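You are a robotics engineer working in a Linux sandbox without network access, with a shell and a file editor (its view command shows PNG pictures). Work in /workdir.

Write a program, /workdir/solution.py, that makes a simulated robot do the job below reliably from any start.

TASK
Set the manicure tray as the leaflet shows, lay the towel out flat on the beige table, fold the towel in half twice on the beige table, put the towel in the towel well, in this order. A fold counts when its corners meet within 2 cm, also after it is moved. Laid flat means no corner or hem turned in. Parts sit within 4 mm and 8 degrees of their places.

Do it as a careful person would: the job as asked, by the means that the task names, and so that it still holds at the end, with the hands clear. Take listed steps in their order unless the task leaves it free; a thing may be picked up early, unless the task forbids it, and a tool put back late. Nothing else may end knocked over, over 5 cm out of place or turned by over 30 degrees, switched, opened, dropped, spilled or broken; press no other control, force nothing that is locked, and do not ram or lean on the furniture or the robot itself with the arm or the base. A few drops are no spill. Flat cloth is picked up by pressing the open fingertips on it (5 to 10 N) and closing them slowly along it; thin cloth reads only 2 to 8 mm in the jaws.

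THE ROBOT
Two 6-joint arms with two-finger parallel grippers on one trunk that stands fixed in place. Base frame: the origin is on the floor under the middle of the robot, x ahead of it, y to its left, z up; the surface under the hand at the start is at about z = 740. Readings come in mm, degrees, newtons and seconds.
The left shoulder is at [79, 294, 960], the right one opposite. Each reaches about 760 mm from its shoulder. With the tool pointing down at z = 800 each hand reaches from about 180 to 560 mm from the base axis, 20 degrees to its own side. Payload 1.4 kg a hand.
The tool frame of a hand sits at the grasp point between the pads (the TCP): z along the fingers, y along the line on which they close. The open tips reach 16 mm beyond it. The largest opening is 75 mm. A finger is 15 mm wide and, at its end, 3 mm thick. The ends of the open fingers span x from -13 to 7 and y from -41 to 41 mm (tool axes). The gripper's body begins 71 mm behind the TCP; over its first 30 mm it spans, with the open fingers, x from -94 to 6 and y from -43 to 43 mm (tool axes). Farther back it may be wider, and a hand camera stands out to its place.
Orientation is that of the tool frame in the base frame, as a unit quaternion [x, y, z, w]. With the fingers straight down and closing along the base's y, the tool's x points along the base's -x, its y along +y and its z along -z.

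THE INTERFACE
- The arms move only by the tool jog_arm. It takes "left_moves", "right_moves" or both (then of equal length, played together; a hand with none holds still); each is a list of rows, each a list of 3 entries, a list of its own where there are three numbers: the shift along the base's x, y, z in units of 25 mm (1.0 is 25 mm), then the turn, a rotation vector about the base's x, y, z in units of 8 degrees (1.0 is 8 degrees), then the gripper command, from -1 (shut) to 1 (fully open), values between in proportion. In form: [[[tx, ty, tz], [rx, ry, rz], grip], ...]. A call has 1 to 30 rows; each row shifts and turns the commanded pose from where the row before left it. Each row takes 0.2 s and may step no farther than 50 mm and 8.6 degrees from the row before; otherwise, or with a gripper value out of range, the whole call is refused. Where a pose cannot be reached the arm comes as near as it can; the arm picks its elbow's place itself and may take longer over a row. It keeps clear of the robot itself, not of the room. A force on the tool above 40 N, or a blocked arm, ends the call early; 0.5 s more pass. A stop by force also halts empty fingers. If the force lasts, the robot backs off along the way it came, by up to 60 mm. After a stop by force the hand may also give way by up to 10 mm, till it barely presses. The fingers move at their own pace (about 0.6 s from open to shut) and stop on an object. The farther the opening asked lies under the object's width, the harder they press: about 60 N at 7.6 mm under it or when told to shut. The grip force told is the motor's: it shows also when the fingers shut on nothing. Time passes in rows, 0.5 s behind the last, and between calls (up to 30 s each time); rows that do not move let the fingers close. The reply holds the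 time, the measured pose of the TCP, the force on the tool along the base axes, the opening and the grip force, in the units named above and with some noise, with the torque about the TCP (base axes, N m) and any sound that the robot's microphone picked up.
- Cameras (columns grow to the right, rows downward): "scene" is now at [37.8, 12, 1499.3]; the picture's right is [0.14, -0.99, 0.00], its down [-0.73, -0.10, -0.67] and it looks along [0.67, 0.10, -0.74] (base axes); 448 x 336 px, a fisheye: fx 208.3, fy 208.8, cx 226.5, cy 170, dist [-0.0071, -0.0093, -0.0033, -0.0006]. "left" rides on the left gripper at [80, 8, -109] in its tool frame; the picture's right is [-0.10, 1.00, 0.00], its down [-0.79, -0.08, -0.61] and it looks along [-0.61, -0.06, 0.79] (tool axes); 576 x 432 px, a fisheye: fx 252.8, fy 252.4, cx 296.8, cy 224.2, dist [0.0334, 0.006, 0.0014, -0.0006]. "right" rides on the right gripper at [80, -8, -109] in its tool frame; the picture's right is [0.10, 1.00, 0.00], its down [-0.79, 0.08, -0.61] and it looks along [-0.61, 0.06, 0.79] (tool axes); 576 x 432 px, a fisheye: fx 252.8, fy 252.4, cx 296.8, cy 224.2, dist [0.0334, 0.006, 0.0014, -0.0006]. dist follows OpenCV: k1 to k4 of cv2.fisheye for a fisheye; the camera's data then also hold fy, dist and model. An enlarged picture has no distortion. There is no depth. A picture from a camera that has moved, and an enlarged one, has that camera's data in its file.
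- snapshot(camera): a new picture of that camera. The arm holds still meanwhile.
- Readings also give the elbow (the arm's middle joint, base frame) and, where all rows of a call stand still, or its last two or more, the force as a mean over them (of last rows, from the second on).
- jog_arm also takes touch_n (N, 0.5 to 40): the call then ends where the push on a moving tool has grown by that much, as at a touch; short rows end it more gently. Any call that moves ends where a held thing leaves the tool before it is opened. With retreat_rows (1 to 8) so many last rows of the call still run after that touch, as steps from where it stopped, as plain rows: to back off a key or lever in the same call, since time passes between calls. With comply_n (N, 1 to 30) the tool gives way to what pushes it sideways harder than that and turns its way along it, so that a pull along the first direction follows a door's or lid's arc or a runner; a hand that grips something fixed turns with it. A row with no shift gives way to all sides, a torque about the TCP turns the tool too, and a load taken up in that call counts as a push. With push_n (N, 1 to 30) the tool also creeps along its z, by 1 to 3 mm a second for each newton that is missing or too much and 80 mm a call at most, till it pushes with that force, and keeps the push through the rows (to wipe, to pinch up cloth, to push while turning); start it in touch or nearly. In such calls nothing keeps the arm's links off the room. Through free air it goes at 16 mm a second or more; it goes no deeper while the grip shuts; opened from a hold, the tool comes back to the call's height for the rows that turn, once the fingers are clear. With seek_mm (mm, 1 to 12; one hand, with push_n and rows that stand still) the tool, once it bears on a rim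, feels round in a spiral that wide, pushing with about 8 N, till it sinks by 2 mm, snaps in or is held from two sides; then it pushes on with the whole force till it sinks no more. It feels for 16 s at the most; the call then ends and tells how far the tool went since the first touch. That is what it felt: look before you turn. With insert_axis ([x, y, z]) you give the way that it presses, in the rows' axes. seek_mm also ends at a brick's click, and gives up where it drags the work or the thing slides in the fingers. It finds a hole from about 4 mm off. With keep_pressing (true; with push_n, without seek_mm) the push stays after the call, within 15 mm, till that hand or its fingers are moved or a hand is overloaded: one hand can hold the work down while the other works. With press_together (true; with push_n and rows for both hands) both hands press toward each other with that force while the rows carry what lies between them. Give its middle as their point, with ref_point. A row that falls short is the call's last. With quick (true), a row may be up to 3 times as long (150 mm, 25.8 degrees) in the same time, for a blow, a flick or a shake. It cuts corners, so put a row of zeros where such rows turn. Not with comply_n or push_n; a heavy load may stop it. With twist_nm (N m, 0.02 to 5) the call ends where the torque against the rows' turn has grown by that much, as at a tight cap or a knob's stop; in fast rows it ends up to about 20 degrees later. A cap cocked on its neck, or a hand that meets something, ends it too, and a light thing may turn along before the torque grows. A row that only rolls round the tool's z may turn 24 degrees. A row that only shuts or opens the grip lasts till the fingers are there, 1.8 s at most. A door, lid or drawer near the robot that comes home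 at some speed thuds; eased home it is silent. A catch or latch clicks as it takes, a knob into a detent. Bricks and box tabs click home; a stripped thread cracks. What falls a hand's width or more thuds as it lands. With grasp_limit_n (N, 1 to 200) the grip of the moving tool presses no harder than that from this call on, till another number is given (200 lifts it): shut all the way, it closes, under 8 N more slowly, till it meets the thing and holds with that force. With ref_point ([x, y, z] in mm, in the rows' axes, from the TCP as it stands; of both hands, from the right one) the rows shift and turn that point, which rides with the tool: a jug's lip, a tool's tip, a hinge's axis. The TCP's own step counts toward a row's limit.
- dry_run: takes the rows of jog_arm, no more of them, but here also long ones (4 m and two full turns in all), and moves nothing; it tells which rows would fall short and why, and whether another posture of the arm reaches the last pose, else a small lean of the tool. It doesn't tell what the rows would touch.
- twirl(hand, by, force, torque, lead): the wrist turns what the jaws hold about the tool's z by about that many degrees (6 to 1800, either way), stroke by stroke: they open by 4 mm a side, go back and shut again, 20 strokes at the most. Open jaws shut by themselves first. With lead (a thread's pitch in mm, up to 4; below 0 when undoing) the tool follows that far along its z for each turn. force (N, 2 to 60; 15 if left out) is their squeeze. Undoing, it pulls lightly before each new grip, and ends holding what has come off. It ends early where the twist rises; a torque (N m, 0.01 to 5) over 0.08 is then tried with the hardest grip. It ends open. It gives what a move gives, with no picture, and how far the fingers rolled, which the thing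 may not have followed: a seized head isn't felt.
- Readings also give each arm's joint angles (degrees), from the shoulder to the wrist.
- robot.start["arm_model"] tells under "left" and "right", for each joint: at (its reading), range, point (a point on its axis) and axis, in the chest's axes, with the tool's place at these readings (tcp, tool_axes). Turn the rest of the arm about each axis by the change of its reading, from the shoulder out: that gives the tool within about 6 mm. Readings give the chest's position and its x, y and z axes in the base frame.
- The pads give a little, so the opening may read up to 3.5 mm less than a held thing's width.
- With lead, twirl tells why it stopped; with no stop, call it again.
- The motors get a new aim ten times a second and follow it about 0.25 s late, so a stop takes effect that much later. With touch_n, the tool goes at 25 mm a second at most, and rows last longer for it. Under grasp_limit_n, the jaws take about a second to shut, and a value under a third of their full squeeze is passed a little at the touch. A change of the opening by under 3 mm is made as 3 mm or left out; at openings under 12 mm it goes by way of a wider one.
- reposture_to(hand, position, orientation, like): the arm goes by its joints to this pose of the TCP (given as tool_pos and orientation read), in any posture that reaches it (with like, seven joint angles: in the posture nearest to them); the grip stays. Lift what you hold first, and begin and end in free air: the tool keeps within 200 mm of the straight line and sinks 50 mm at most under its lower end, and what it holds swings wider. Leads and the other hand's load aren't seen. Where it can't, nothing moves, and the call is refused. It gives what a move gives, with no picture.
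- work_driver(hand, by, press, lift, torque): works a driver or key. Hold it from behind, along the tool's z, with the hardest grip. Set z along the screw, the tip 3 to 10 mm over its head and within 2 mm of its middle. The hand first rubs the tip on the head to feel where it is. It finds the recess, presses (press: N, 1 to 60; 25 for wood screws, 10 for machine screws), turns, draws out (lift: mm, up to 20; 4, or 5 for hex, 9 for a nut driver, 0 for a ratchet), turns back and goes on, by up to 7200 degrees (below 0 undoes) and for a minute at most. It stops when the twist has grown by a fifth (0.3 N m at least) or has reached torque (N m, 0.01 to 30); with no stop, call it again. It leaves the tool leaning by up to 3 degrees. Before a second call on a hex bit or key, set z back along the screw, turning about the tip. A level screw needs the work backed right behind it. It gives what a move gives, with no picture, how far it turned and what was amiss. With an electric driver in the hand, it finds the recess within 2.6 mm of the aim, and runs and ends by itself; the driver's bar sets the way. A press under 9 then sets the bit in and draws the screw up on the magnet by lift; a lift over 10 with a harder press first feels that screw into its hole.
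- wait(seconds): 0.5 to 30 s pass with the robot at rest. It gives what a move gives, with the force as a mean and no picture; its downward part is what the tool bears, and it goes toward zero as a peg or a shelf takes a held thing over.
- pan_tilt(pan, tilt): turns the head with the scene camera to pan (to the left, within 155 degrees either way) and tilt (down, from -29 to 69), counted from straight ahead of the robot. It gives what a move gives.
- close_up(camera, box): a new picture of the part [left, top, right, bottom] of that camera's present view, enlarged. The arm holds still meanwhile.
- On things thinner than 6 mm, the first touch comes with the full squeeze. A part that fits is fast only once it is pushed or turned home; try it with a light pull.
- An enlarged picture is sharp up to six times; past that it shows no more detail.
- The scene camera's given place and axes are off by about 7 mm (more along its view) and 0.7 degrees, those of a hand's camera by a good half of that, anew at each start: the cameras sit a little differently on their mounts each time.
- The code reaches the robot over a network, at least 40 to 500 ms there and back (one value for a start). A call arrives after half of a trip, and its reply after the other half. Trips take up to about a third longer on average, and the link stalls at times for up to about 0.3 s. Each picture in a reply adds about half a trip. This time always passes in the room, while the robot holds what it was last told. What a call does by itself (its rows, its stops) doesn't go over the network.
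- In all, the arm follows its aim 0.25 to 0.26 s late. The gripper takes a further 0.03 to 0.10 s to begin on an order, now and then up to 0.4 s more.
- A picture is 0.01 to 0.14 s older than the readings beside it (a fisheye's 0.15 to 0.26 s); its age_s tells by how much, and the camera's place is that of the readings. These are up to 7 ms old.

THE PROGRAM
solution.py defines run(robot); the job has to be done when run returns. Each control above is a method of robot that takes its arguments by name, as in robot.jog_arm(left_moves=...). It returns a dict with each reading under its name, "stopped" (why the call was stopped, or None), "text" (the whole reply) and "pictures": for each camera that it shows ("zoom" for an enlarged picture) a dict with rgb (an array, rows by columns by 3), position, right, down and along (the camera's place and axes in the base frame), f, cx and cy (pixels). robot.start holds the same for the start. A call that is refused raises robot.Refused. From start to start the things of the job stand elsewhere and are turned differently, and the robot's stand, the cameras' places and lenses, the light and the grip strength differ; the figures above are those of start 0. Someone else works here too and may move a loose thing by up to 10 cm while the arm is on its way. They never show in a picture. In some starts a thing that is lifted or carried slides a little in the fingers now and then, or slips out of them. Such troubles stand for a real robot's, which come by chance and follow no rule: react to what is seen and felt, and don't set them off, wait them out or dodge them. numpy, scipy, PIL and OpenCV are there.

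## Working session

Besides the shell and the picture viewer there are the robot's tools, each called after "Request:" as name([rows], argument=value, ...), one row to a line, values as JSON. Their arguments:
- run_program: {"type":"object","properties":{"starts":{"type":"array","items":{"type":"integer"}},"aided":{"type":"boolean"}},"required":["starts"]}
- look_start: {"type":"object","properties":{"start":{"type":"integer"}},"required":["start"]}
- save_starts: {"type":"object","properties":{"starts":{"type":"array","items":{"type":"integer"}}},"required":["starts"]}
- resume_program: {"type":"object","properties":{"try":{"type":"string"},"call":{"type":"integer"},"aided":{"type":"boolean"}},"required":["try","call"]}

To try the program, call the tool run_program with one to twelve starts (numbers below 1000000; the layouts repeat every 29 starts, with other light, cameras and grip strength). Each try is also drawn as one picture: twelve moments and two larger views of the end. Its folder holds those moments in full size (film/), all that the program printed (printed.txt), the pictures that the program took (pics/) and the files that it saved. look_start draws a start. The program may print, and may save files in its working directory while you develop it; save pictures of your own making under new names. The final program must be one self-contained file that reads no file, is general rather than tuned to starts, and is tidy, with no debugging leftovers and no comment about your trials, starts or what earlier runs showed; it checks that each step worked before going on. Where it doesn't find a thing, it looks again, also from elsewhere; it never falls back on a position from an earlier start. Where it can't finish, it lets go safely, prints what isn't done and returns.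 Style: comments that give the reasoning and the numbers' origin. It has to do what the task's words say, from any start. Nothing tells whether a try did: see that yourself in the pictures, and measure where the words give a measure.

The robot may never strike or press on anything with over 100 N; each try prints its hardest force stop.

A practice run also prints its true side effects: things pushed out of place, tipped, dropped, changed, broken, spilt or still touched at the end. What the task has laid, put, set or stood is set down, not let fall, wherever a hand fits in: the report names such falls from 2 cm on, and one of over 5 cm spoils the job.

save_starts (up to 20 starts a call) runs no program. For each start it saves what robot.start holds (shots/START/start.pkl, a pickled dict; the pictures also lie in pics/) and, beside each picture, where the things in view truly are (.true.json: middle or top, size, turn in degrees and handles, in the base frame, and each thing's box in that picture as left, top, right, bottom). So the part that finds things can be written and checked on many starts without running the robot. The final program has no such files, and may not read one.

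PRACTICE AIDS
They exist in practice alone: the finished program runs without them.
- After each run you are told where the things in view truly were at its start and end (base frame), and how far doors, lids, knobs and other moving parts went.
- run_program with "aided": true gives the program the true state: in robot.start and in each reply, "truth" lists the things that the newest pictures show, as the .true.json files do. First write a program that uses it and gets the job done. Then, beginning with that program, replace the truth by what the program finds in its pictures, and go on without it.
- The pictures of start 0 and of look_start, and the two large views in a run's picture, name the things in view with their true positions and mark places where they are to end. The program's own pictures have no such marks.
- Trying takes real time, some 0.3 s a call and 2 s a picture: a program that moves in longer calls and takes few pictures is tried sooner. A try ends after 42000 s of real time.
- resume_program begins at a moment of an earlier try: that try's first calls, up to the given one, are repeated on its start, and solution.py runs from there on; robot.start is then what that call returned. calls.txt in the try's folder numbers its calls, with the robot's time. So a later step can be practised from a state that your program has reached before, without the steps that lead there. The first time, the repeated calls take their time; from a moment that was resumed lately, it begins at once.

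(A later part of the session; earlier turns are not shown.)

```bash
cd /workdir && sed -n 290,540p src/j_set.py
```

```text
        for count, peck in enumerate(PECKS):
            for _ in range(3):
                if (np.array(pose_gap(arm.pose(), (p + 30 * UP, R))) > (45, 12)).any():
                    self.room.travel(arm, arm.inverse(p + 45 * UP, R), step=25.0, then=[arm.inverse(p, R)])
                arm.through([(p + (HOLE_DEPTH + 12) * UP, R)], step=8.0, still=3)
                sight, before = self.see_held(arm), (p, R)
                goal = self.hole(name, self.see_tray(sight, name)) if in_hole else goal
                p, R, short = self.aim(name, move, goal, 2.0)
                if (np.array(pose_gap(before, (p, R))) < (5, 3)).all():
                    break
            ahead = unit((goal.p - sight.view.p)[:2])
            shift = at(peck[0] * ahead + peck[1] * left_of(ahead), 0)
            # Foam clings to a rim instead of sliding off it. Other wide parts are tipped in only after misses.
            tipped = in_hole and goal.shape.half[1] > 10 and (count % 3 < 2 if name == "block" else count % 3 == 2)
            if tipped and self.tip_in(arm, name, goal, p, R):
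                shift, firmly = np.zeros(3), True
            else:
                arm.through([(p + shift + (HOLE_DEPTH + 5) * UP, R)], step=4.0)
                arm.settle(p + shift + (HOLE_DEPTH + 4) * UP, R, mm=0.7)
                firmly = False
            # The first stage ends 8 mm under the rim, so a miss presses with a few newtons only.
            for height, slack in ((max(HOLE_DEPTH - 8, short), 4.0), (short or -1, 5.5)):
                left, pressed = self.lower(arm, p + shift + height * UP, R)
                firmly |= pressed
                if left > slack:
                    break
            else:
                # Under a push the tool also gets there if the part, standing on the rim, slides or swings in the fingers.
                if firmly:
                    self.see_held(arm)
                here, axes = arm.pose()
                if np.linalg.norm(here + axes @ self.held.p - goal.p - short * UP) < 9 + np.linalg.norm(shift):
                    return self.leave(name, move, goal, in_hole)
            arm.through([(arm.pose()[0] + 22 * UP, R)], step=8.0)
        arm.through([(p + 45 * UP, R)], step=8.0)
        raise NoWay("the %s does not go down into its place" % name)

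    def tip_in(self, arm, name, goal, p, R):
        """Tips the part so that one edge of its foot dips into the hole, slides that edge to the wall and rights
        the part against it, which finds the hole from 5 mm off. Tells whether there was room for that."""
        inward = unit(np.cross(R[:, 1], UP) * (np.cross(R[:, 1], UP) @ R[:, 0]))
        for side in (inward, -inward):
            edge, way = goal.p + goal.shape.half[0] * side, []
            for degrees, along, depth in ((18, -6, -12), (18, -6, -4), (18, -6, 5), (18, 4, 5.5), (0, 3, 7)):
                turn = rot(np.cross(UP, side) * math.radians(degrees))
                way.append((edge + along * side + (HOLE_DEPTH - depth) * UP + turn @ (p - edge), turn @ R))
            joints = arm.inverse(*map(np.array, zip(*way)))
            if arm.margin(joints).min() > 2 and self.room.gaps(arm, joints, arm.opening, LOW_THINGS).min() > 4 and allowed({arm: joints}):
                arm.through(way[:2], step=6.0)
                arm.settle(*way[1], mm=0.8)
                arm.through(way[2:], step=2.5, turn=3.0)
                return True
        return False

    def leave(self, name, move, goal, in_hole):
        """Lets go, and looks whether the part stands in its hole."""
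        arm, finder = move.arm, self.finder
        self.release(arm, move.width + 10, move.back)
        finder.note(name, goal)
        if in_hole and finder.footed(goal, [finder.closer(arm, finder.hand_sight(arm), goal)]).quality > SEEN - 0.1:
            self.sure.add(name)

    def see_tray(self, sight, name):
        """The tray's axes and origin as this hand sees them, or else the head, if the hand sees too little."""
        rig, filled = self.rig, self.filled() + [name]
        fit = fit_tray(sight.view, rig.tray, filled, near=True)
        if fit.count >= 60 and fit.share >= 0.45:
            return sight.view.R @ fit.R, sight.view.p + sight.view.R @ fit.t
        rig.overview()
        if fit_tray(rig.close_view(rig.tray_corners()), rig.tray, filled, near=True).count < 100:
            raise Trouble("the tray is not where it was")
        return tray_pose(rig.tray)

    def lower(self, arm, p, R):
        """Lowers the tool to this pose. If it stays short, it pushes a little and wiggles, so that a part slips
        off the hole's chamfer. Tells by how much it stays short in the end, and whether it pushed."""
        way, pressed = arm.commands(arm.solve(line([arm.pose(), (p, R)], 3.0))), False
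        drive({arm: (way + way[-1:], [arm.grip] * (len(way) + 1))})
        wiggle = [(p + rz(90 * k) @ [2, 0, 0], rz(4 * math.sin(2 * k)) @ R) for k in range(6)] + [(p, R)]
        for newtons, poses in ((1.5, []), (2.5, wiggle), (4, [])):
            if arm.pose()[0][2] - p[2] > 3:
                run = (arm.commands(arm.solve(poses), arm.inverse(p, R)) if poses else []) + way[-1:] * 2
                drive({arm: ([q + arm.pressing([0, 0, -newtons]) for q in run], [arm.grip] * len(run))})
                pressed = True
        return arm.pose()[0][2] - p[2], pressed

    def recover(self, name, move):
        """After a mishap with the part still in the hand: tries its hole once more, as the tray may have
        been moved, and else sets it down in the well or where it came from."""
        arm = move.arm
        with contextlib.suppress(Trouble):
            p, R = arm.pose()
            arm.through([(p + 30 * UP, R)], step=8.0)
        with contextlib.suppress(Trouble):
            self.rig.rest_both()
            self.follow_tray()
        stops = self.stops(name)
        for goal in [self.hole(name)] + (stops + [move.part] if SHAPES[name].half[1] > 8 else [move.part] + stops):
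            with contextlib.suppress(Trouble):
                if self.held:
                    return self.put(name, move, goal)
        # However it sits in the fingers, it can at least be lowered till it touches the well's floor.
        for lean in (15, 30, 0, 45):
            with contextlib.suppress(Trouble):
                if self.held:
                    R = tool_R(arm.heading(stops[-1].middle), lean)
                    lowest = (np.vstack([self.held.corners(), [-9, 0, TIP], [6, 0, TIP]]) @ R[2]).min()
                    p = at(stops[-1].middle - R @ self.held.middle, TABLE_Z + TRAY_FLOOR + 2 - lowest)
                    self.room.travel(arm, arm.inverse(p + 45 * UP, R))
                    self.lower(arm, p, R)
                    self.release(arm, 75.0, 60.0)

    def advance(self, names):
        """Moves the first of these parts that a hand can get at; one that is hemmed in waits for its neighbours."""
        for name, spare in ((name, spare) for name in names for spare in (3.0, 0.7)):
            move = self.choose(name, spare) if self.finder.parts[name] else Move(300.0)
            if move.arm:
                break
        else:
            # They may lie otherwise than they seem to, so they are looked for anew.
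            print("Tray: no hand can get at the", ", ".join(names))
            for name in names:
                self.failures[name] += 2
                self.finder.note(name, None)
            return
        try:
            move = self.pick(name, move)
            self.put(name, move, move.goal)
        except Trouble as trouble:
            print("Tray:", trouble)
            self.failures[name] += 1
            if self.held:
                self.recover(name, move)

    def inspect(self, name):
        """A part's hole, and the part fitted in it, as the nearer hand sees them from above."""
        hole, finder = self.hole(name), self.finder
        for arm in sorted(self.rig.arms.values(), key=lambda arm: abs(hole.p[1] - 300 * SIDE[arm.hand])):
            with contextlib.suppress(Trouble):
                self.rig.rest_both()
                sight = finder.look_down_on(arm, hole.p)
                hole = self.hole(name, self.see_tray(sight, name))
                part = finder.footed(hole, [finder.closer(arm, sight, hole)])
                if part.quality > SEEN - 0.15:
                    return hole, part
        return hole, None

    def check_set(self):
        """Looks whether the parts that were seen in their holes are still there; a hand looks for those that the head doesn't make out."""
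        head = self.finder.head_sight(np.vstack([self.hole(name).corners() for name in ORDER]))
        for name in [name for name in ORDER if name in self.sure]:
            if self.finder.footed(self.hole(name), [head]).quality < SEEN - 0.05 and not self.inspect(name)[1]:
                self.sure.discard(name)
                self.finder.note(name, None)

    def stand_file_up(self):
        """The thin file may fall over in its slot by 5 degrees, which takes its middle 4 mm off; a push to within
        3 mm of upright makes it stand again. Tells whether it stands upright in the end."""
        aim = 0.0
        for count in range(5):
            hole, part = self.inspect("file")
            lean = (part.at(100) - hole.at(100)) @ hole.R[:, 1] if part else 0.0
            if abs(lean) < 4.5 or count == 4:
                return bool(part) and abs(lean) < 4.5
            # The side to which it has fallen after a push tells which way the finger is off.
            out, aim = np.sign(lean) * hole.R[:, 1], aim - 2.0 * np.sign(lean) * (count > 0)
            with contextlib.suppress(Trouble):
                # Its foot stays at the far wall, 0.8 mm off the middle.
                self.push(hole.at(100) + 1.2 * out + aim * hole.R[:, 1], out, 0.0, ("file",), count)

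    def make_room(self):
        """The towel is 260 mm wide and the hands need 60 mm on either side. If there is less between the tray and the
        wall, the tray is slid to the right: by 33 mm from its first place at the most, and not up to other things."""
        rig = self.rig
        # Setting the parts shifts it by a few mm; if it lies farther off, someone else has put it there.
        home = self.home if np.linalg.norm((self.home - rig.tray)[:2]) < 25 else rig.tray
        others = [solid for name, solid in self.room.solids.items() if name not in ORDER + ("tray",)]
        for count in range(3):
            corners = rig.tray_corners()
            rim = np.linspace(corners, np.roll(corners, 1, 0), 30).reshape(-1, 3) - 18 * UP
            free = max((mm for mm in range(150) if all(solid.distance(rim - [0, mm / k, 0]).min() > 5 for solid in others for k in (1, 2))), default=0)
            # A push may go 15 mm farther than meant, so it is made in two parts.
            length = min(free, 20, rig.tray[1] - home[1] + 33, corners[:, 1].max() + 400 - rig.side)
            if length < 10:
                return
            # The finger pushes on the well's wall, as nearly in line with the tray's middle as may be.
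            R, p = tray_pose(rig.tray)
            way, start = -R[1, :2], np.array([0.0, -5.0])
            wall = start + way * np.min((WELL_HALF + np.sign(way) * (WELL_CENTRE - start)) / (np.abs(way) + 1e-9))
            with contextlib.suppress(Trouble):
                self.push(p + R @ at(wall, TRAY_TOP - 10), np.array([0.0, 1.0, 0.0]), length, ("tray",), count)
            rig.rest_both()
            with contextlib.suppress(Trouble):
                self.follow_tray()

    def push(self, point, out, length, skip, count):
        """Brings a shut fingertip to a point 10 mm under the top of a face that looks toward out, and length mm farther.

        count varies the hand's posture from one attempt to the next."""
        z, u, v = combinations(np.arange(-10, TIP + 1, 2), *[np.linspace(0, 1, 7)] * 2)
        finger = np.c_[7.5 - u * (15 + 0.8 * (TIP - z)), (2 * v - 1) * (3 + 0.4 * (TIP - z)), z - TIP]
        turn, pitch, roll = combinations(range(-40, 41, 20), range(0, 61, 15), range(-90, 91, 30))
        self.rig.rest_both()
        choices = []
        for arm in self.rig.arms.values():
            R = tool_R(arm.heading(point) + turn, pitch) @ rz(roll)
            own = finger @ np.swapaxes(R, 1, 2)
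            reach = np.where((own[..., 2] < 10) & (np.abs(own @ np.cross(out, UP)) < 8), -own @ out, 0).max(1)
            p = point + reach[:, None] * out - R @ [-1.5, 0, TIP]
            cost = 0.2 * (pitch + np.abs(turn)) + reach + np.random.default_rng(count).uniform(0, 10 * count, len(p))
            for shift, moved in ((0 * UP, skip), (20 * out, skip), (20 * out + 40 * UP, skip), (-length * out, ORDER + skip)):
                joints = arm.inverse(p + shift, R)
                cost += strain(arm, joints) + 999 * (arm.margin(joints) < 1) + nearness(self.room.gaps(arm, joints, 0.0, moved))
            choices.append((cost.min(), arm, p[cost.argmin()], R[cost.argmin()]))
        cost, arm, p, R = min(choices, key=lambda choice: choice[0])
        if cost > 999:
            raise NoWay("no finger gets there")
        end = p - length * out
        self.room.travel(arm, arm.inverse(p + 20 * out + 40 * UP, R), 0.0, then=[arm.inverse(end, R)])
        arm.through([(p + 20 * out, R)], step=8.0)
        arm.settle(p + 18 * out, R, mm=1.2, tries=3)
        arm.through([(end + out, R)], step=2.0)
        arm.settle(end, R, mm=0.8, tries=3)
        arm.through([(end + 4 * out, R)], step=1.0)
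        arm.through([(end + 20 * out, R), (end + 20 * out + 40 * UP, R)], step=8.0)

    def set_all(self):
        """Sets the tray; before each part the head checks where the others are. Returns those that are not in their holes."""
        for _ in range(45):
            try:
                self.rig.rest_both()
                with contextlib.suppress(Trouble):
                    self.follow_tray()
                if all(name in self.sure or self.failures[name] >= 8 for name in ORDER):
                    self.check_set()
                names = [name for name in ORDER if name not in self.sure and self.failures[name] < 8]
                if names:
                    self.rig.look_round(self.finder.find_board)
                    for name in self.finder.survey(names):
                        self.failures[name] += 3
                names = [name for name in names if not self.is_set(name)]
                if not names:
                    break
                self.advance(names)
            except Trouble as trouble:
                print("Tray:", trouble)
            if self.held:
                # Nowhere could it be set down, and from up here it would break.
                break
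        return [name for name in ORDER if not self.is_set(name)]
```

```bash
cd /workdir && cat src/e_arm.py | sed -n 1,290p
```

```text
class Trouble(Exception):
    """A step did not work; the caller looks again and retries, or gives up."""


class NoWay(Trouble):
    """A move was not begun, because no clear way for it was found."""


def between(a, b, t):
    """The pose a fraction t of the way from pose a to pose b."""
    return a[0] + (b[0] - a[0]) * t, rot(rotvec(b[1] @ a[1].T) * t) @ a[1]


def pose_gap(a, b):
    cos = (np.sum(a[1] * b[1]) - 1) / 2
    return np.linalg.norm(b[0] - a[0]), math.degrees(math.acos(max(-1.0, min(1.0, cos))))


def line(poses, step, turn=6.0):
    """Poses along straight lines through the given ones, one for each row of 0.2 s."""
    out = []
    for a, b in zip(poses[:-1], poses[1:]):
        mm, deg = pose_gap(a, b)
        n = int(max(mm / step, deg / turn)) + 1
        out += [between(a, b, (i + 1) / n) for i in range(n)]
    return out


def grip_for(opening):
    return float(np.clip(opening / 37.5 - 1, -1, 1))


def friction(q):
    """Degrees by which each joint trails its command either way, and by which it sags; read off the arm.

    At the shoulder and at the wrist's pitch both grow with the lever (in m) of the weight beyond."""
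    r = np.radians(q)
    hand = -0.125 * math.sin(r[1] + r[2] + r[3])
    whole = 0.264 * math.sin(r[1]) + 0.252 * math.cos(r[1] + r[2] - 0.24) + hand
    return (np.array([0.35, max(0.1 + 3.35 * whole, 0.6), 1.05, 0.78 + 3.3 * abs(hand), 0.85, 0.85]),
            np.array([0.0, -0.55 * whole, 0.0, -0.1, 0.0, 0.0]))


STIFFNESS = np.array([80.0, 80.0, 80.0, 10.0, 10.0, 10.0])      # each joint gives way like a spring, N m per radian
EMPTY = 1.5                                     # jaws that read less than this hold nothing
TIP = 16.0                                      # the fingertips' reach beyond the TCP
# Corrections of an arm, all found anew from pictures of the tray: six joint zeros, their
# play and their sag (degrees), the shift (mm) and lean (degrees) of the arm's foot, and the
# shift and turn of the camera on its mount. Their usual values, and their spread:
CORRECTION_START = np.r_[np.zeros(6), -0.16, -0.08, -0.03, -0.02, -0.12, -0.08,
                         -0.1, 0.25, 0.35, -0.85, -0.5, 0.0, 0.0, 0.0, 0.0, 0.0, -1.0, np.zeros(6)]
CORRECTION_SPREAD = np.r_[[3.0] * 6, [0.06] * 6, [0.3] * 6, [5.0] * 3, [0.4] * 2, [3.5] * 3, [0.35] * 3]


def corrected_joints(q, lean, fix):
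    """True joint angles from those read: each joint sags in step with the weight's lever on it."""
    r = np.radians(q)
    pitch = r[1] + r[2] + r[3]
    lever = np.array([r[0], math.sin(r[1]), math.cos(r[1] + r[2]), math.sin(pitch), math.sin(r[4]) * math.cos(pitch),
                      math.sin(pitch) * math.sin(r[5]) + math.cos(pitch) * math.cos(r[5]) * math.sin(r[4])])
    return q + fix[:6] + fix[6:12] * lean + fix[12:18] * lever


def footing(hand, fix):
    """Turn and shift that take the arm's own frame to the frame of the table."""
    foot, R = np.array([60.0, 300.0 * SIDE[hand], 900.0]), rx(fix[21]) @ ry(fix[22])
    return R, foot + fix[18:21] - R @ foot


def drive(plans, **options):
    """Plays commanded joint angles and grips, {arm: (commands, grips)}, for one arm or both."""
    arms = list(plans)
    todo = [{arm: (forward(arm.hand, plans[arm][0][k]), float(plans[arm][1][k])) for arm in arms}
            for k in range(len(plans[arms[0]][0]))]
    while todo:
        steps, last = [], {arm: (arm.command, arm.grip) for arm in arms}
        for step in todo:
            # A row may be 50 mm and 8.6 degrees long at the most.
            n = int(max(max(mm / 48.0, deg / 8.3) for mm, deg in (pose_gap(last[arm][0], step[arm][0]) for arm in arms))) + 1
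            steps += [{arm: (between(last[arm][0], step[arm][0], (i + 1) / n), step[arm][1]) for arm in arms} for i in range(n)]
            last = step
        count = math.ceil(len(steps) / math.ceil(len(steps) / 30))
        moves = {arm.hand + "_moves": jog_rows(arm.command, [step[arm] for step in steps[:count]]) for arm in arms}
        reply = arms[0].robot.jog_arm(**moves, **options)
        for arm in arms:
            arm.command, arm.grip = steps[count - 1][arm]
            arm.read(reply)
        why = reply.get("stopped") or next((text for name, text in reply.items() if "out of reach" in name), None)
        if why:
            for arm in (arms[0], arms[0].other):
                arm.resume(reply)
            # Cloth that settles in the jaws ends a call just as a thing that falls out does.
            if "left the tool" not in why or min(arm.opening for arm in arms) < EMPTY:
                raise Trouble("the arm stopped: %s" % why)
            count = int(re.search(r"row (\d+)", why).group(1))
        todo = steps[count:]


def allowed(ways):
    """Whether the robot's self-check passes these runs of true joint angles, {arm: joints}."""
    moves = {}
    for arm, joints in ways.items():
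        picks = np.linspace(0, len(joints) - 1, min(len(joints), 30)).round().astype(int)
        moves[arm.hand + "_moves"] = jog_rows(arm.command, [(forward(arm.hand, arm.to_reading(joints[k])), arm.grip) for k in picks])
    try:
        return "would meet" not in arm.robot.dry_run(**moves)["text"]
    except arm.robot.Refused:
        return True


def jog_rows(pose, steps):
    rows = []
    for (p, R), grip in steps:
        rows.append([((p - pose[0]) / 25).tolist(), (np.degrees(rotvec(R @ pose[1].T)) / 8).tolist(), grip])
        pose = p, R
    return rows


class Arm:
    """Moves one arm through true poses, making up for its reading errors and its friction."""

    def __init__(self, robot, hand):
        self.robot, self.hand, self.other = robot, hand, None
        self.set_fix(CORRECTION_START.copy())
        self.grip = 1.0
        self.load = np.zeros((0, 4))            # spheres (tool axes, radius) over what it carries
        self.command = self._read_pose(robot.start)
        self.lead = np.zeros(6)                 # how far the command leads each joint, as a share of its friction
        self.read(robot.start)
        view = View(robot.start["pictures"][hand])
        p, R = self.command
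        self.mount = R.T @ (view.p - p), R.T @ view.R

    def set_fix(self, fix):
        self.fix, self.foot = fix, footing(self.hand, fix)

    def _read_pose(self, reply):
        return (np.array(reply[self.hand + "_tool_pos"], float),
                Rotation.from_quat(reply[self.hand + "_orientation"]).as_matrix())

    def read(self, reply):
        self.reply = {name: value for name, value in reply.items() if name.startswith(self.hand)}
        self.q = inverse(self.hand, *self._read_pose(reply))
        self.lag = inverse(self.hand, *self.command) - self.q
        self.trail, self.sag = friction(self.q)
        self.opening = float(reply[self.hand + "_opening"])
        self.force = np.array(reply[self.hand + "_contact_force"], float)

    def resume(self, reply):
        """A stop of either arm leaves both commands unknown; gives the present pose as a new one."""
        self.command, self.lead = self._read_pose(reply), np.zeros(6)
        try:
            reply = self.robot.reposture_to(hand=self.hand, position=self.command[0].tolist(),
                                            orientation=list(reply[self.hand + "_orientation"]),
                                            like=list(reply[self.hand + "_joint angles"]))
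        except self.robot.Refused:
            pass
        self.read(reply)

    @property
    def lean(self):
        """Which way each joint's play is taken up, from -1 to 1."""
        return np.clip((self.lag - self.sag) / (0.5 * self.trail), -1, 1)

    def joints(self):
        return corrected_joints(self.q, self.lean, self.fix)

    def forward(self, q):
        p, axes = forward(self.hand, np.asarray(q))
        return p @ self.foot[0].T + self.foot[1], self.foot[0] @ axes

    def inverse(self, p, axes):
        return inverse(self.hand, (p - self.foot[1]) @ self.foot[0], self.foot[0].T @ axes)

    def pose(self):
        return self.forward(self.joints())

    def heading(self, p):
        return math.degrees(math.atan2(p[1] - 300.0 * SIDE[self.hand], p[0] - 60.0))

    def camera_in_tool(self, fix=None):
        fix = self.fix if fix is None else fix
        return self.mount[0] + fix[23:26], rot(np.radians(fix[26:29])) @ self.mount[1]

    def to_reading(self, q_true, lean=0.0):
        return q_true - (corrected_joints(q_true, lean, self.fix) - q_true)

    def margin(self, q):
        """Degrees left to the nearest joint limit at true joint angles, less for poses out of reach."""
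        return joint_margin(q - self.fix[:6])

    def commands(self, joints, start=None):
        """Commands that lead each joint through true angles by most of its friction lag."""
        out, last = [], self.joints() if start is None else start
        for q in joints:
            moving = np.abs(q - last) > 0.04
            self.lead, last = np.where(moving, 0.85 * np.sign(q - last), self.lead), np.where(moving, q, last)
            trail, sag = friction(q)
            out.append(np.clip(self.to_reading(q, self.lead) + sag + self.lead * trail, JOINT_LOW + [1, 1, 20, 1, 1, 1], JOINT_HIGH - 1))
        return out

    def play(self, joints, opening=None, still=1, **options):
        commands = self.commands(joints)
        commands += commands[-1:] * still
        drive({self: (commands, [self.grip if opening is None else grip_for(opening)] * len(commands))}, **options)

    def solve(self, poses):
        joints = self.inverse(*map(np.array, zip(*poses)))
        if self.margin(joints).min() < -2:
            raise NoWay("a pose on the way is out of reach")
        return list(joints)

    def through(self, poses, step=25.0, turn=6.0, opening=None, still=1, **options):
        """Straight lines from where the tool is through true poses; step is mm a row."""
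        self.play(self.solve(line([self.pose()] + list(poses), step, turn)), opening, still, **options)

    def curve(self, corners, step=35.0, start=None):
        """Joint angles on straight lines in joint space, easing in and out."""
        joints, last = [], self.joints() if start is None else start
        for q in corners:
            mm, deg = pose_gap(forward(self.hand, last), forward(self.hand, q))
            n = int(1.3 * max(mm / step, deg / 7.0, np.abs(q - last).max() / 8.0)) + 1
            joints += [last + (q - last) * (k - 0.08 * math.sin(2 * math.pi * k)) for k in np.arange(1, n + 1) / n]
            last = q
        return joints

    def swing(self, corners, opening=None, step=35.0):
        self.play(self.curve(corners, step), opening)

    def settle(self, p, R, mm=0.8, tries=5):
        """Brings the tool at rest to a true pose in free air, joint by joint."""
        want = self.solve([(p, R)])[0]
        for _ in range(tries):
            far, deg = pose_gap(self.pose(), (p, R))
            if far < mm and deg < 0.6 * mm:
                break
            miss = want - self.joints()
            # A joint that is already pulled the right way needs only the missing
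            # angle; one that has to turn back must cross its dead band first.
            pull = (self.lag - self.sag) / self.trail
            there = np.abs(miss) < np.array([0.05, 0.05, 0.06, 0.12, 0.15, 0.25])
            self.lead = np.where(there, 0.7 * pull, np.where(pull * np.sign(miss) > 0.5, pull, 0.7 * np.sign(miss)))
            drive({self: ([self.q + np.where(there, 0.0, miss) + self.sag + self.lead * self.trail] * 2, [self.grip] * 2)})
        return pose_gap(self.pose(), (p, R))[0]

    def pressing(self, force):
        """How far each joint's command must run ahead to push with this force at the fingertips."""
        q = self.joints()
        p, R = self.forward(q + np.vstack([np.zeros(6), 0.01 * np.eye(6)]))
        tips = p + R[..., 2] * TIP
        torque = (tips[1:] - tips[0]) @ np.asarray(force, float) / math.radians(0.01) / 1000
        return np.degrees(torque / STIFFNESS)

    def jaws(self, opening, rows=2, **options):
        """Sets the opening in mm while the arm holds still."""
        self.grip = grip_for(opening)
        still = [[[0, 0, 0], [0, 0, 0], self.grip]] * rows
        self.read(self.robot.jog_arm(**{self.hand + "_moves": still}, **options))
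        return self.opening

    def _placed(self, pic):
        view = View(pic)
        p, R = self.pose()
        mount_p, mount_R = self.camera_in_tool()
        view.p, view.R = p + R @ mount_p, R @ mount_R
        return view

    def look(self):
        """A picture from the hand's camera, with the camera's corrected place."""
        return self._placed(self.robot.snapshot(camera=self.hand)["pictures"][self.hand])

    def look_closely(self, view, points, border=12):
        """An enlarged picture of the part of a view that holds these points."""
        box = box_around(view, points, border, 96)
        return self._placed(self.robot.close_up(camera=self.hand, box=box)["pictures"]["zoom"])


def box_around(view, points, border, least):
    """A square box inside the picture; least is the side at which enlarging stays sharp."""
    px = view.project(points)
    low, high = px.min(0), px.max(0)
    size = np.array(view.rgb.shape[1::-1], float)
    half = min(max((high - low).max() / 2 + border, least / 2), size.min() / 2 - 1)
    middle = np.clip((low + high) / 2, half, size - half - 1)
    return [int(round(v)) for v in np.r_[middle - half, middle + half]]
```

```bash
cd /workdir && cat tools/devcloth.py exp26.py exp30.py; cat runs/071_start235/printed.txt; cat runs/071_start232/printed.txt; ls runs/071_start235 runs/071_start235/pics | head -30
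```

```text
def show(robot,rig,tag,zoom=True):
    rig.overview(); t=robot.truth['towel']; c=np.array(t['own_corners'])
    if zoom:
        m=np.array(t['centre'],float); rig.close_view(m+np.array([[-200,-200,0],[200,200,0],[-200,200,0],[200,-200,0]]))
    print(tag,'call',robot.n,'t',robot.t,c.astype(int).tolist(),'open',t['lies_open'],'top',t['top_z'],'sides',np.linalg.norm(c-np.roll(c,-1,0),axis=1).astype(int))
    return np.array([mine(rig,robot,p) for p in c])
def mine(rig,robot,p):
    t=robot.truth['manicure tray']; return rz(rig.tray[2]-t['yaw'])@(np.array(p,float)-[t['centre'][0],t['centre'][1],0])+[rig.tray[0],rig.tray[1],0]
def P(*a): return np.array(a,float)
def pinch(a,xy,R,opening=38,force=5,z=757):
    g=np.r_[xy[:2],z+40]; g0=opening/37.5-1
    a.through([(g+[0,0,50],R),(g,R)],grip=g0); a.settle(g,R,mm=2,tries=2)
    a.through([(np.r_[g[:2],z],R)],step=8,still=1)
    base=a.q+a.lag; d=a.pressing([0,0,-force])
    a._send([base+d*.5,base+d,base+d]+[base+d]*10,[g0]*3+list(np.linspace(g0,-1,8))+[-1,-1]); print('pinch',a.pose()[0],a.force,a.opening)
def load_cal(robot):
    rig=Rig(robot)
    for l,r,fix,head,tray in CALS:
        if np.linalg.norm(np.r_[l,r]-np.r_[robot.start['left_tool_pos'],robot.start['right_tool_pos']])<3:
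            for a,f in zip(rig.arms.values(),fix): a.set_fix(np.array(f))
            rig.head_fix=tuple(np.array(h) for h in head); robot.pan_tilt(pan=0,tilt=60)
            rig.rest_both()
            rig.overview(); rig.set_tray(np.array(tray)); rig.find_table(); return rig
    rig.calibrate(); checkpoint(robot,'cal',rig)
    pickle.dump((robot.start['left_tool_pos'],robot.start['right_tool_pos'],[a.fix for a in rig.arms.values()],rig.head_fix,rig.tray),open('cal.pkl','wb'))
    return rig
_n=[0]
def seen(robot,T,tag,o=None):
    o=o or T.look(); t=robot.truth['towel']; c=np.array([mine(T.rig,robot,p) for p in t['own_corners']])
    print(tag,'call',robot.n,'t',int(robot.t),c.astype(int).tolist(),'open',t['lies_open'],'top',t['top_z'],'sides',np.linalg.norm(c-np.roll(c,-1,0),axis=1).astype(int),'area',int(o.area/100),'rect',o.rectangle()[2].round())
    D=spatial.distance.pdist(c[:,:2])
    if 'fold' in tag or 'well' in tag: n=o.rectangle()[1]; print('   GAPS',D.round(),((c-c[c[:,2].argmin()])[:,:2]@np.c_[n,left_of(n)]).round().astype(int).tolist(),c[:,2].astype(int))
    im=T.plan.rgb.copy(); px=lambda p: tuple(T.plan.to_px(p).round().astype(int).tolist())
    for t in o.tips(): cv2.line(im,px(t.xy-4*t.inward),px(t.xy-16*t.inward),(0,255,0) if t.crisp else (255,255,0),2)
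    for k,p in enumerate(c): cv2.circle(im,px(p),3+3*k,(255,0,0),1)
    im=np.ascontiguousarray(im.transpose(1,0,2)[::-1,::-1]); im=cv2.resize(im,None,fx=.7,fy=.7,interpolation=cv2.INTER_AREA); cv2.putText(im,tag,(3,14),0,.5,(255,255,255),1)
    _n[0]+=1; cv2.imwrite('t%02d.png'%_n[0],im[...,::-1]); pickle.dump((T.plan.rgb,T.plan.low,o.points,c),open('t%02d.pkl'%_n[0],'wb'))
    return o,c
def corners(robot,rig): return np.array([mine(rig,robot,p) for p in robot.truth['towel']['own_corners']])
def rescue(T,e):
    print(' TROUBLE',e)
    for a in (T.left,T.right):
        p,R=a.pose()
        if p[2]<1150:
            a.jaws(40)
            try: a.through([(p+40*UP,R)])
            except Trouble: pass
def true_solids(rig,robot):
    for n,t in robot.truth.items():
        if n in ('manicure tray','towel','beige table','towel well') or 'centre' not in t: continue
        c=mine(rig,robot,t['centre']); s=np.array(t['size'])/2
        if t.get('tilt',0)>5: s[:]=s.max()
        rig.room.solids[n]=Solid(c,rz(t['yaw']),s)
    R,p=tray_pose(rig.tray)
    for n,h in dict(lotion=99,cleanser=84,block=85,file=110,cup=42,jar=44,pot=36,pusher=112).items():
        x,y,r,_=HOLES[n]; rig.room.solids['set '+n]=Solid(p+R@[x,y,6+h/2],R,[r+2,r+2,h/2],True)
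def film(rig,tag):
    v=rig.overview(); im=cv2.resize(v.rgb[90:336,60:300],None,fx=1.5,fy=1.5,interpolation=cv2.INTER_CUBIC); cv2.putText(im,tag,(3,14),0,.5,(255,255,255),1)
    _n[0]+=1; cv2.imwrite('t%02d.png'%_n[0],im[...,::-1])
def fences(a,b): m=at((a[:2]+b[:2])/2,0); return (m,unit(at(a[:2]-b[:2],0))),(m,unit(at(b[:2]-a[:2],0)))
def handpic(a,tag,size=60):
    v=a.look(); p,R=a.pose(); z=a.look_closely(v,p+R[:,2]*14+np.array([[size,0,0],[-size,0,0],[0,size,0],[0,-size,0]]),0)
    im=cv2.resize(z.rgb,(380,380),interpolation=cv2.INTER_AREA); cv2.putText(im,tag,(3,14),0,.5,(255,255,255),1)
    _n[0]+=1; cv2.imwrite('t%02d.png'%_n[0],im[...,::-1])

def spy(robot,T,pics=True):
    look=T.look; H=T.hands; pinch=H.pinch; k=[0]
    def look2(*a):
        o=look(*a); seen(robot,T,str(getattr(T,'last',None)),o); k[0]+=1; checkpoint(robot,'%d'%robot.n,T.rig); return o
    def pinch2(a,p,*args):
        w=pinch(a,p,*args); print(' pinch',a.hand,p.xy,'L',p.layers,'op',p.opening,'cost %.0f yaw %.0f tilt %.0f'%(p.cost,direction(p.R[:,1])-90,math.degrees(math.acos(min(1,-p.R[2,2])))),'->',w)
        if pics and p.layers: handpic(a,'%s L%d %.1f'%(a.hand,p.layers,w))
        return w
    T.look=look2; H.pinch=pinch2
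def blockers(rig,arm,q,op=50,lim=45):
    C,r=arm_shapes(arm,[q],op); c=C[0,0]; out={n:(round((s.distance(c)-r).min()),int((s.distance(c)-r).argmin())) for n,s in list(rig.room.solids.items())+[('body%d'%k,b) for k,b in enumerate(rig.room.body)] if (s.distance(c)-r).min()<lim}
    g=gaps_between((C,r),rig.room.other_arm(arm))[0]
    if g<lim: out['arm']=round(g)
    return out
def tell_stops(rig):
    global drive
    d=drive
    def drive(plans,**k):
        try: d(plans,**k)
        except Trouble as e:
            print('  STOP',str(e)[:150],[(a.hand,a.joints().round().tolist(),blockers(rig,a,a.joints(),a.opening)) for a in rig.arms.values()]); raise
def watch(robot,T):
    H=T.hands; let_go=H.let_go; carry=H.carry; last={}
    def carry2(ways,*a,**k):
        carry(ways,*a,**k)
        inward=a[1] if len(a)>1 else None
        for arm,w in ways.items():
            R=arm.pose()[1]; W=H.held[arm].turned(inward[arm]) if inward else R
            last[arm]='%s miss %s slant %.0f yaw %.0f'%(arm.hand[0],(H.holding(arm)-w[-1]).round().astype(int).tolist(),math.degrees(math.acos(min(1,R[2]@W[2]))),wrap(direction(R[:,1])-direction(W[:,1])))
    def let2(ways,*a,**k):
        if getattr(T,'last','') in ('first_fold','second_fold','put_in_well','lay_flat'):
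            T.rig.overview(); print('  let',[last.get(x) for x in ways],[H.holding(x)[:2].round().astype(int).tolist() for x in ways],corners(robot,T.rig).round().astype(int).tolist())
        let_go(ways,*a,**k)
    H.carry=carry2; H.let_go=let2
def capped(T,N):
    look=T.look; n=[0]
    def f(*a):
        o=look(*a); n[0]+=1
        if n[0]>=N and not a: raise SystemError('cap')
        return o
    T.look=f
def slide(T,xy,vec,force,top=7,opening=40):
    a=T.left; R=tool_R(wrap(direction(vec),180),0); p=at(xy,TABLE_Z+TIP+top)
    T.rig.room.travel(a,a.inverse(p+45*UP,R),opening); a.through([(p+12*UP,R)],step=12); a.settle(p+12*UP,R,mm=1.5,tries=2)
    way=a.commands(a.solve(line([a.pose(),(p,R)],4.0))); push=a.pressing([0,0,-force])
    drive({a:(way+[way[-1]+push*k for k in (.5,1,1)],[a.grip]*(len(way)+3))}); p0=a.pose()[0]; f0=a.force; aim=np.zeros(2); log=[]
    for _ in range(4):
        miss=vec-(a.pose()[0]-p0)[:2]
        if np.linalg.norm(miss)<1.5: break
        way=a.commands(a.solve(line([(p+at(aim,0),R),(p+at(aim+miss,0),R)],3.0)),a.inverse(p+at(aim,0),R)); aim=aim+miss
        drive({a:([q+push for q in way+way[-1:]*2],[a.grip]*(len(way)+2))}); log.append((a.pose()[0]-p0).round(1).tolist())
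    here=a.pose()[0]; a.through([(here+10*UP,R),(here+45*UP,R)],step=5)
    print(' slide',xy,vec,force,'z %.1f'%(p0[2]-TABLE_Z-TIP),f0,log)
NAMES=dict(cleanser='cleanser bottle',lotion='hand lotion bottle',file='salon file',block='shine block',jar='cuticle cream jar',cup='soaking cup',pusher='cuticle pusher',pot='dappen pot')
def pack(s): return dict(view=s.view.__dict__,table=s.table,doubt=s.doubt,fingers=s.fingers and (s.fingers[0].__dict__,s.fingers[1].astype(np.uint8)))
def pose_of(t): return t and (t.p,t.R,t.quality)
def record(robot,S,keep=True):
    F=S.finder; rig=S.rig; n=[0]; cur={}
    def dump(tag,**d):
        n[0]+=1
        if keep: pickle.dump(dict(d,solids={k:v.__dict__ for k,v in rig.room.solids.items()},tray=rig.tray,front=rig.front,side=rig.side,truth=dict(robot.truth)),open('r%03d_%s.pkl'%(n[0],tag),'wb'))
    def wrap_(o,name,f):
        g=getattr(o,name); setattr(o,name,lambda *a,**k: f(g,*a,**k))
    def vs(name,p):
        t=robot.truth[NAMES[name]]; return '%s tilt %.0f/%d q %.2f'%((p.middle-mine(rig,robot,t['centre'])).round().astype(int).tolist(),p.tilt,t['tilt'],p.quality) if p else None
    def search(g,name,sights,low,high):
        p=g(name,sights,low,high)
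        if cur.get('sights') is not sights: cur['sights']=sights; dump('survey',sights=[pack(s) for s in sights],low=low,high=high)
        t=robot.truth[NAMES[name]]
        if n[0]>1 or not p or p.quality<.4 or abs(p.tilt-t['tilt'])>5 or np.linalg.norm(p.middle-mine(rig,robot,t['centre']))>9: print(' found',name,vs(name,p))
        return p
    wrap_(F,'search',search)
    def closer(g,*a): cur['close']=g(*a); return cur['close']
    wrap_(F,'closer',closer)
    def look_again(g,arm,name,s):
        before=F.parts[name]; p=None
        try: p=g(arm,name,s); return p
        finally:
            dump('pick_'+name,sight=pack(cur['close']),guess=pose_of(before),found=pose_of(p),tool=arm.pose())
            print('  look',p and '%s tilt %.0f q %.2f'%(p.middle-before.middle,p.tilt,p.quality))
    wrap_(S,'look_again',look_again)
    def pick(g,name,m):
        cur['name']=name; z=m.part.R.T@m.pose[1]
        print(name,'t %d call %d'%(robot.t,robot.n),m.arm.hand,'cost %.0f lean %.0f width %.0f/%.0f'%(m.cost,math.degrees(math.atan2(-z[2,0],-z[2,2])),m.width,m.opening),'STOP%d'%m.goal.tilt if np.linalg.norm(m.goal.p-S.hole(name).p)>1 else ''); return g(name,m)
    wrap_(S,'pick',pick)
    for a in rig.arms.values():
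        def jaws(g,o,*x,**k):
            w=g(o,*x,**k)
            if o==0 and 'name' in cur and k.get('grasp_limit_n',0)<30: print('  grip',w)
            return w
        wrap_(a,'jaws',jaws)
    def see_held(g,arm):
        before=S.held; s=g(arm); h=S.held; dump('held_'+cur['name'],sight=pack(cur['close']),guess=pose_of(before),found=pose_of(h),tool=arm.pose(),opening=arm.opening,filled=S.filled()); turn=np.degrees(rotvec(h.R@before.R.T))
        if h is before or np.linalg.norm(h.p-before.p)>2.5 or np.linalg.norm(turn)>3: print('  held op %.1f'%arm.opening,'foot',h.p-before.p,'turn',turn,'SAME' if h is before else '')
        return s
    wrap_(S,'see_held',see_held)
    def see_tray(g,sight,name):
        fit=fit_tray(sight.view,rig.tray,S.filled()+[name],near=True); R,p=sight.view.R@fit.R,sight.view.p+sight.view.R@fit.t; d=S.hole(name,(R,p)).p-S.hole(name).p
        if fit.count<100 or fit.share<.55 or np.linalg.norm(d)>3: print('  tray n %d share %.2f'%(fit.count,fit.share),d)
        return g(sight,name)
    wrap_(S,'see_tray',see_tray)
    def lower(g,arm,p,R):
        ok=g(arm,p,R); print('  lower','P'*ok[1],arm.pose()[0]-p); return ok
    wrap_(S,'lower',lower)
    def footed(g,part,sights):
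        p=g(part,sights); name=[n for n in SHAPES if SHAPES[n] is part.shape][0]
        if name=='file' or p.quality<.3:
            dump('set_'+name,sight=pack(sights[0]),guess=pose_of(part),found=pose_of(p)); t=robot.truth[NAMES[name]]
            print('   true',name,(mine(rig,robot,t['centre'])-S.hole(name).middle).round(1),t['tilt'])
        return p
    wrap_(F,'footed',footed)
def report(robot,S):
    S.rig.rest_both(); S.rig.overview(); S.rig.close_view(S.rig.tray_corners(),12); out=[]
    for n in ORDER:
        t=robot.truth[NAMES[n]]; d=mine(S.rig,robot,t['centre'])-S.hole(n).middle
        if np.linalg.norm(d)>3.5 or t['tilt']>5: out.append((n,d.round().tolist(),t['tilt']))
    print('PARTS t %d'%robot.t,'OK' if not out else out)
def fake_set(rig,robot):
    S=Setting(rig); true_solids(rig,robot); S.finder.find_board()
    for k in [k for k in rig.room.solids if k.startswith('set ') or k=='manicure board']: del rig.room.solids[k]
    for n in ORDER: S.finder.note(n,S.hole(n))
    return S

def judge(F,force=0):
    true=F.is_true; left=[force]
    def is_true(o):
        v=F.first_fold_error(o) if F.folds==1 else F.second_fold_gap(o); aim=F.aim; ok=true(o)
        print('  judge fold',F.folds,'%.1f'%v,'aim %.1f'%aim,ok)
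        if ok and F.folds==2 and left[0]: left[0]-=1; print('  judge FORCED'); return False
        return ok
    F.is_true=is_true
_choose=Folding.choose
def _choose2(F,*a):
    r=_choose(F,*a); F.towel.last=r[0].__name__; return r
Folding.choose=_choose2
def run(robot):
    robot=Counted(robot); rig=load_cal(robot); tell_stops(rig); S=fake_set(rig,robot)
    try:
        S.make_room(); F=Folding(S); T=F.towel; F.follow_tray(); spy(robot,T,False); watch(robot,T)
        print('site',T.site.origin,'%.0f'%direction(T.site.ahead),'fold',F.side,F.site.origin,'%.0f'%direction(F.site.ahead),rig.front,rig.side); capped(T,10)
        F.finish(); print('DONE')
    except (Trouble,SystemError) as e: print('TROUBLE',e)
    except Exception:
        import traceback; print('EXC',traceback.format_exc()[-700:])
def run(robot):
    # the real run(), with logging
    robot=Counted(robot); G=globals(); box={}
    cal=Rig.calibrate; si=Setting.__init__; fi=Folding.__init__; ft=Folding.choose_site
    def calibrate(rig): cal(rig); tell_stops(rig); print('calibrated t %d'%robot.t)
    def s_init(S,rig): si(S,rig); record(robot,S,False); box['S']=S
    def f_init(F,S):
        report(robot,S); fi(F,S); T=F.towel; spy(robot,T,False); watch(robot,T); capped(T,CAP); judge(F); box['T']=T
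    def site(F):
        r=ft(F); T=F.towel; print('site',T.site.origin,'%.0f'%direction(T.site.ahead),'fold',r[0],r[1].origin,'%.0f'%direction(r[1].ahead),F.rig.front,F.rig.side); return r
    Rig.calibrate=calibrate; Setting.__init__=s_init; Folding.__init__=f_init; Folding.choose_site=site
    try: main(robot)
    except SystemError: print('CAP')
    except Exception:
        import traceback; print('EXC',traceback.format_exc()[-900:])
    if 'S' in box: report(robot,box['S'])
CAP=26
Tray: a pose on the way is out of reach
Tray: no hand can get at the pot
Tray: no hand can get at the pot
Tray: no hand can get at the pot
Tray: no hand can get at the pot
Not done: standing the pot in its hole.
Towel: the arm stopped: stopped in row 9 (left hand): the force on the tool passed its limit at 40 N (the readings are from after the stop); the commanded pose is now the measured one
Towel: the left hand got no cloth
Towel: the arm stopped: row 5 (row 5: the arm would meet the robot's body; short by 7.0 mm and 1.0 degrees)
Not done: standing the file in its hole.
runs/071_start235:
calls.txt
film
film.png
pics
printed.txt
solution.py

runs/071_start235/pics:
000_left.json
000_left.png
000_right.json
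000_right.png
000_scene.json
000_scene.png
010_scene.json
010_scene.png
011_zoom.json
011_zoom.png
016_left.json
016_left.png
021_left.json
021_left.png
025_left.json
025_left.png
030_left.json
030_left.png
035_left.json
035_left.png
040_left.json
```

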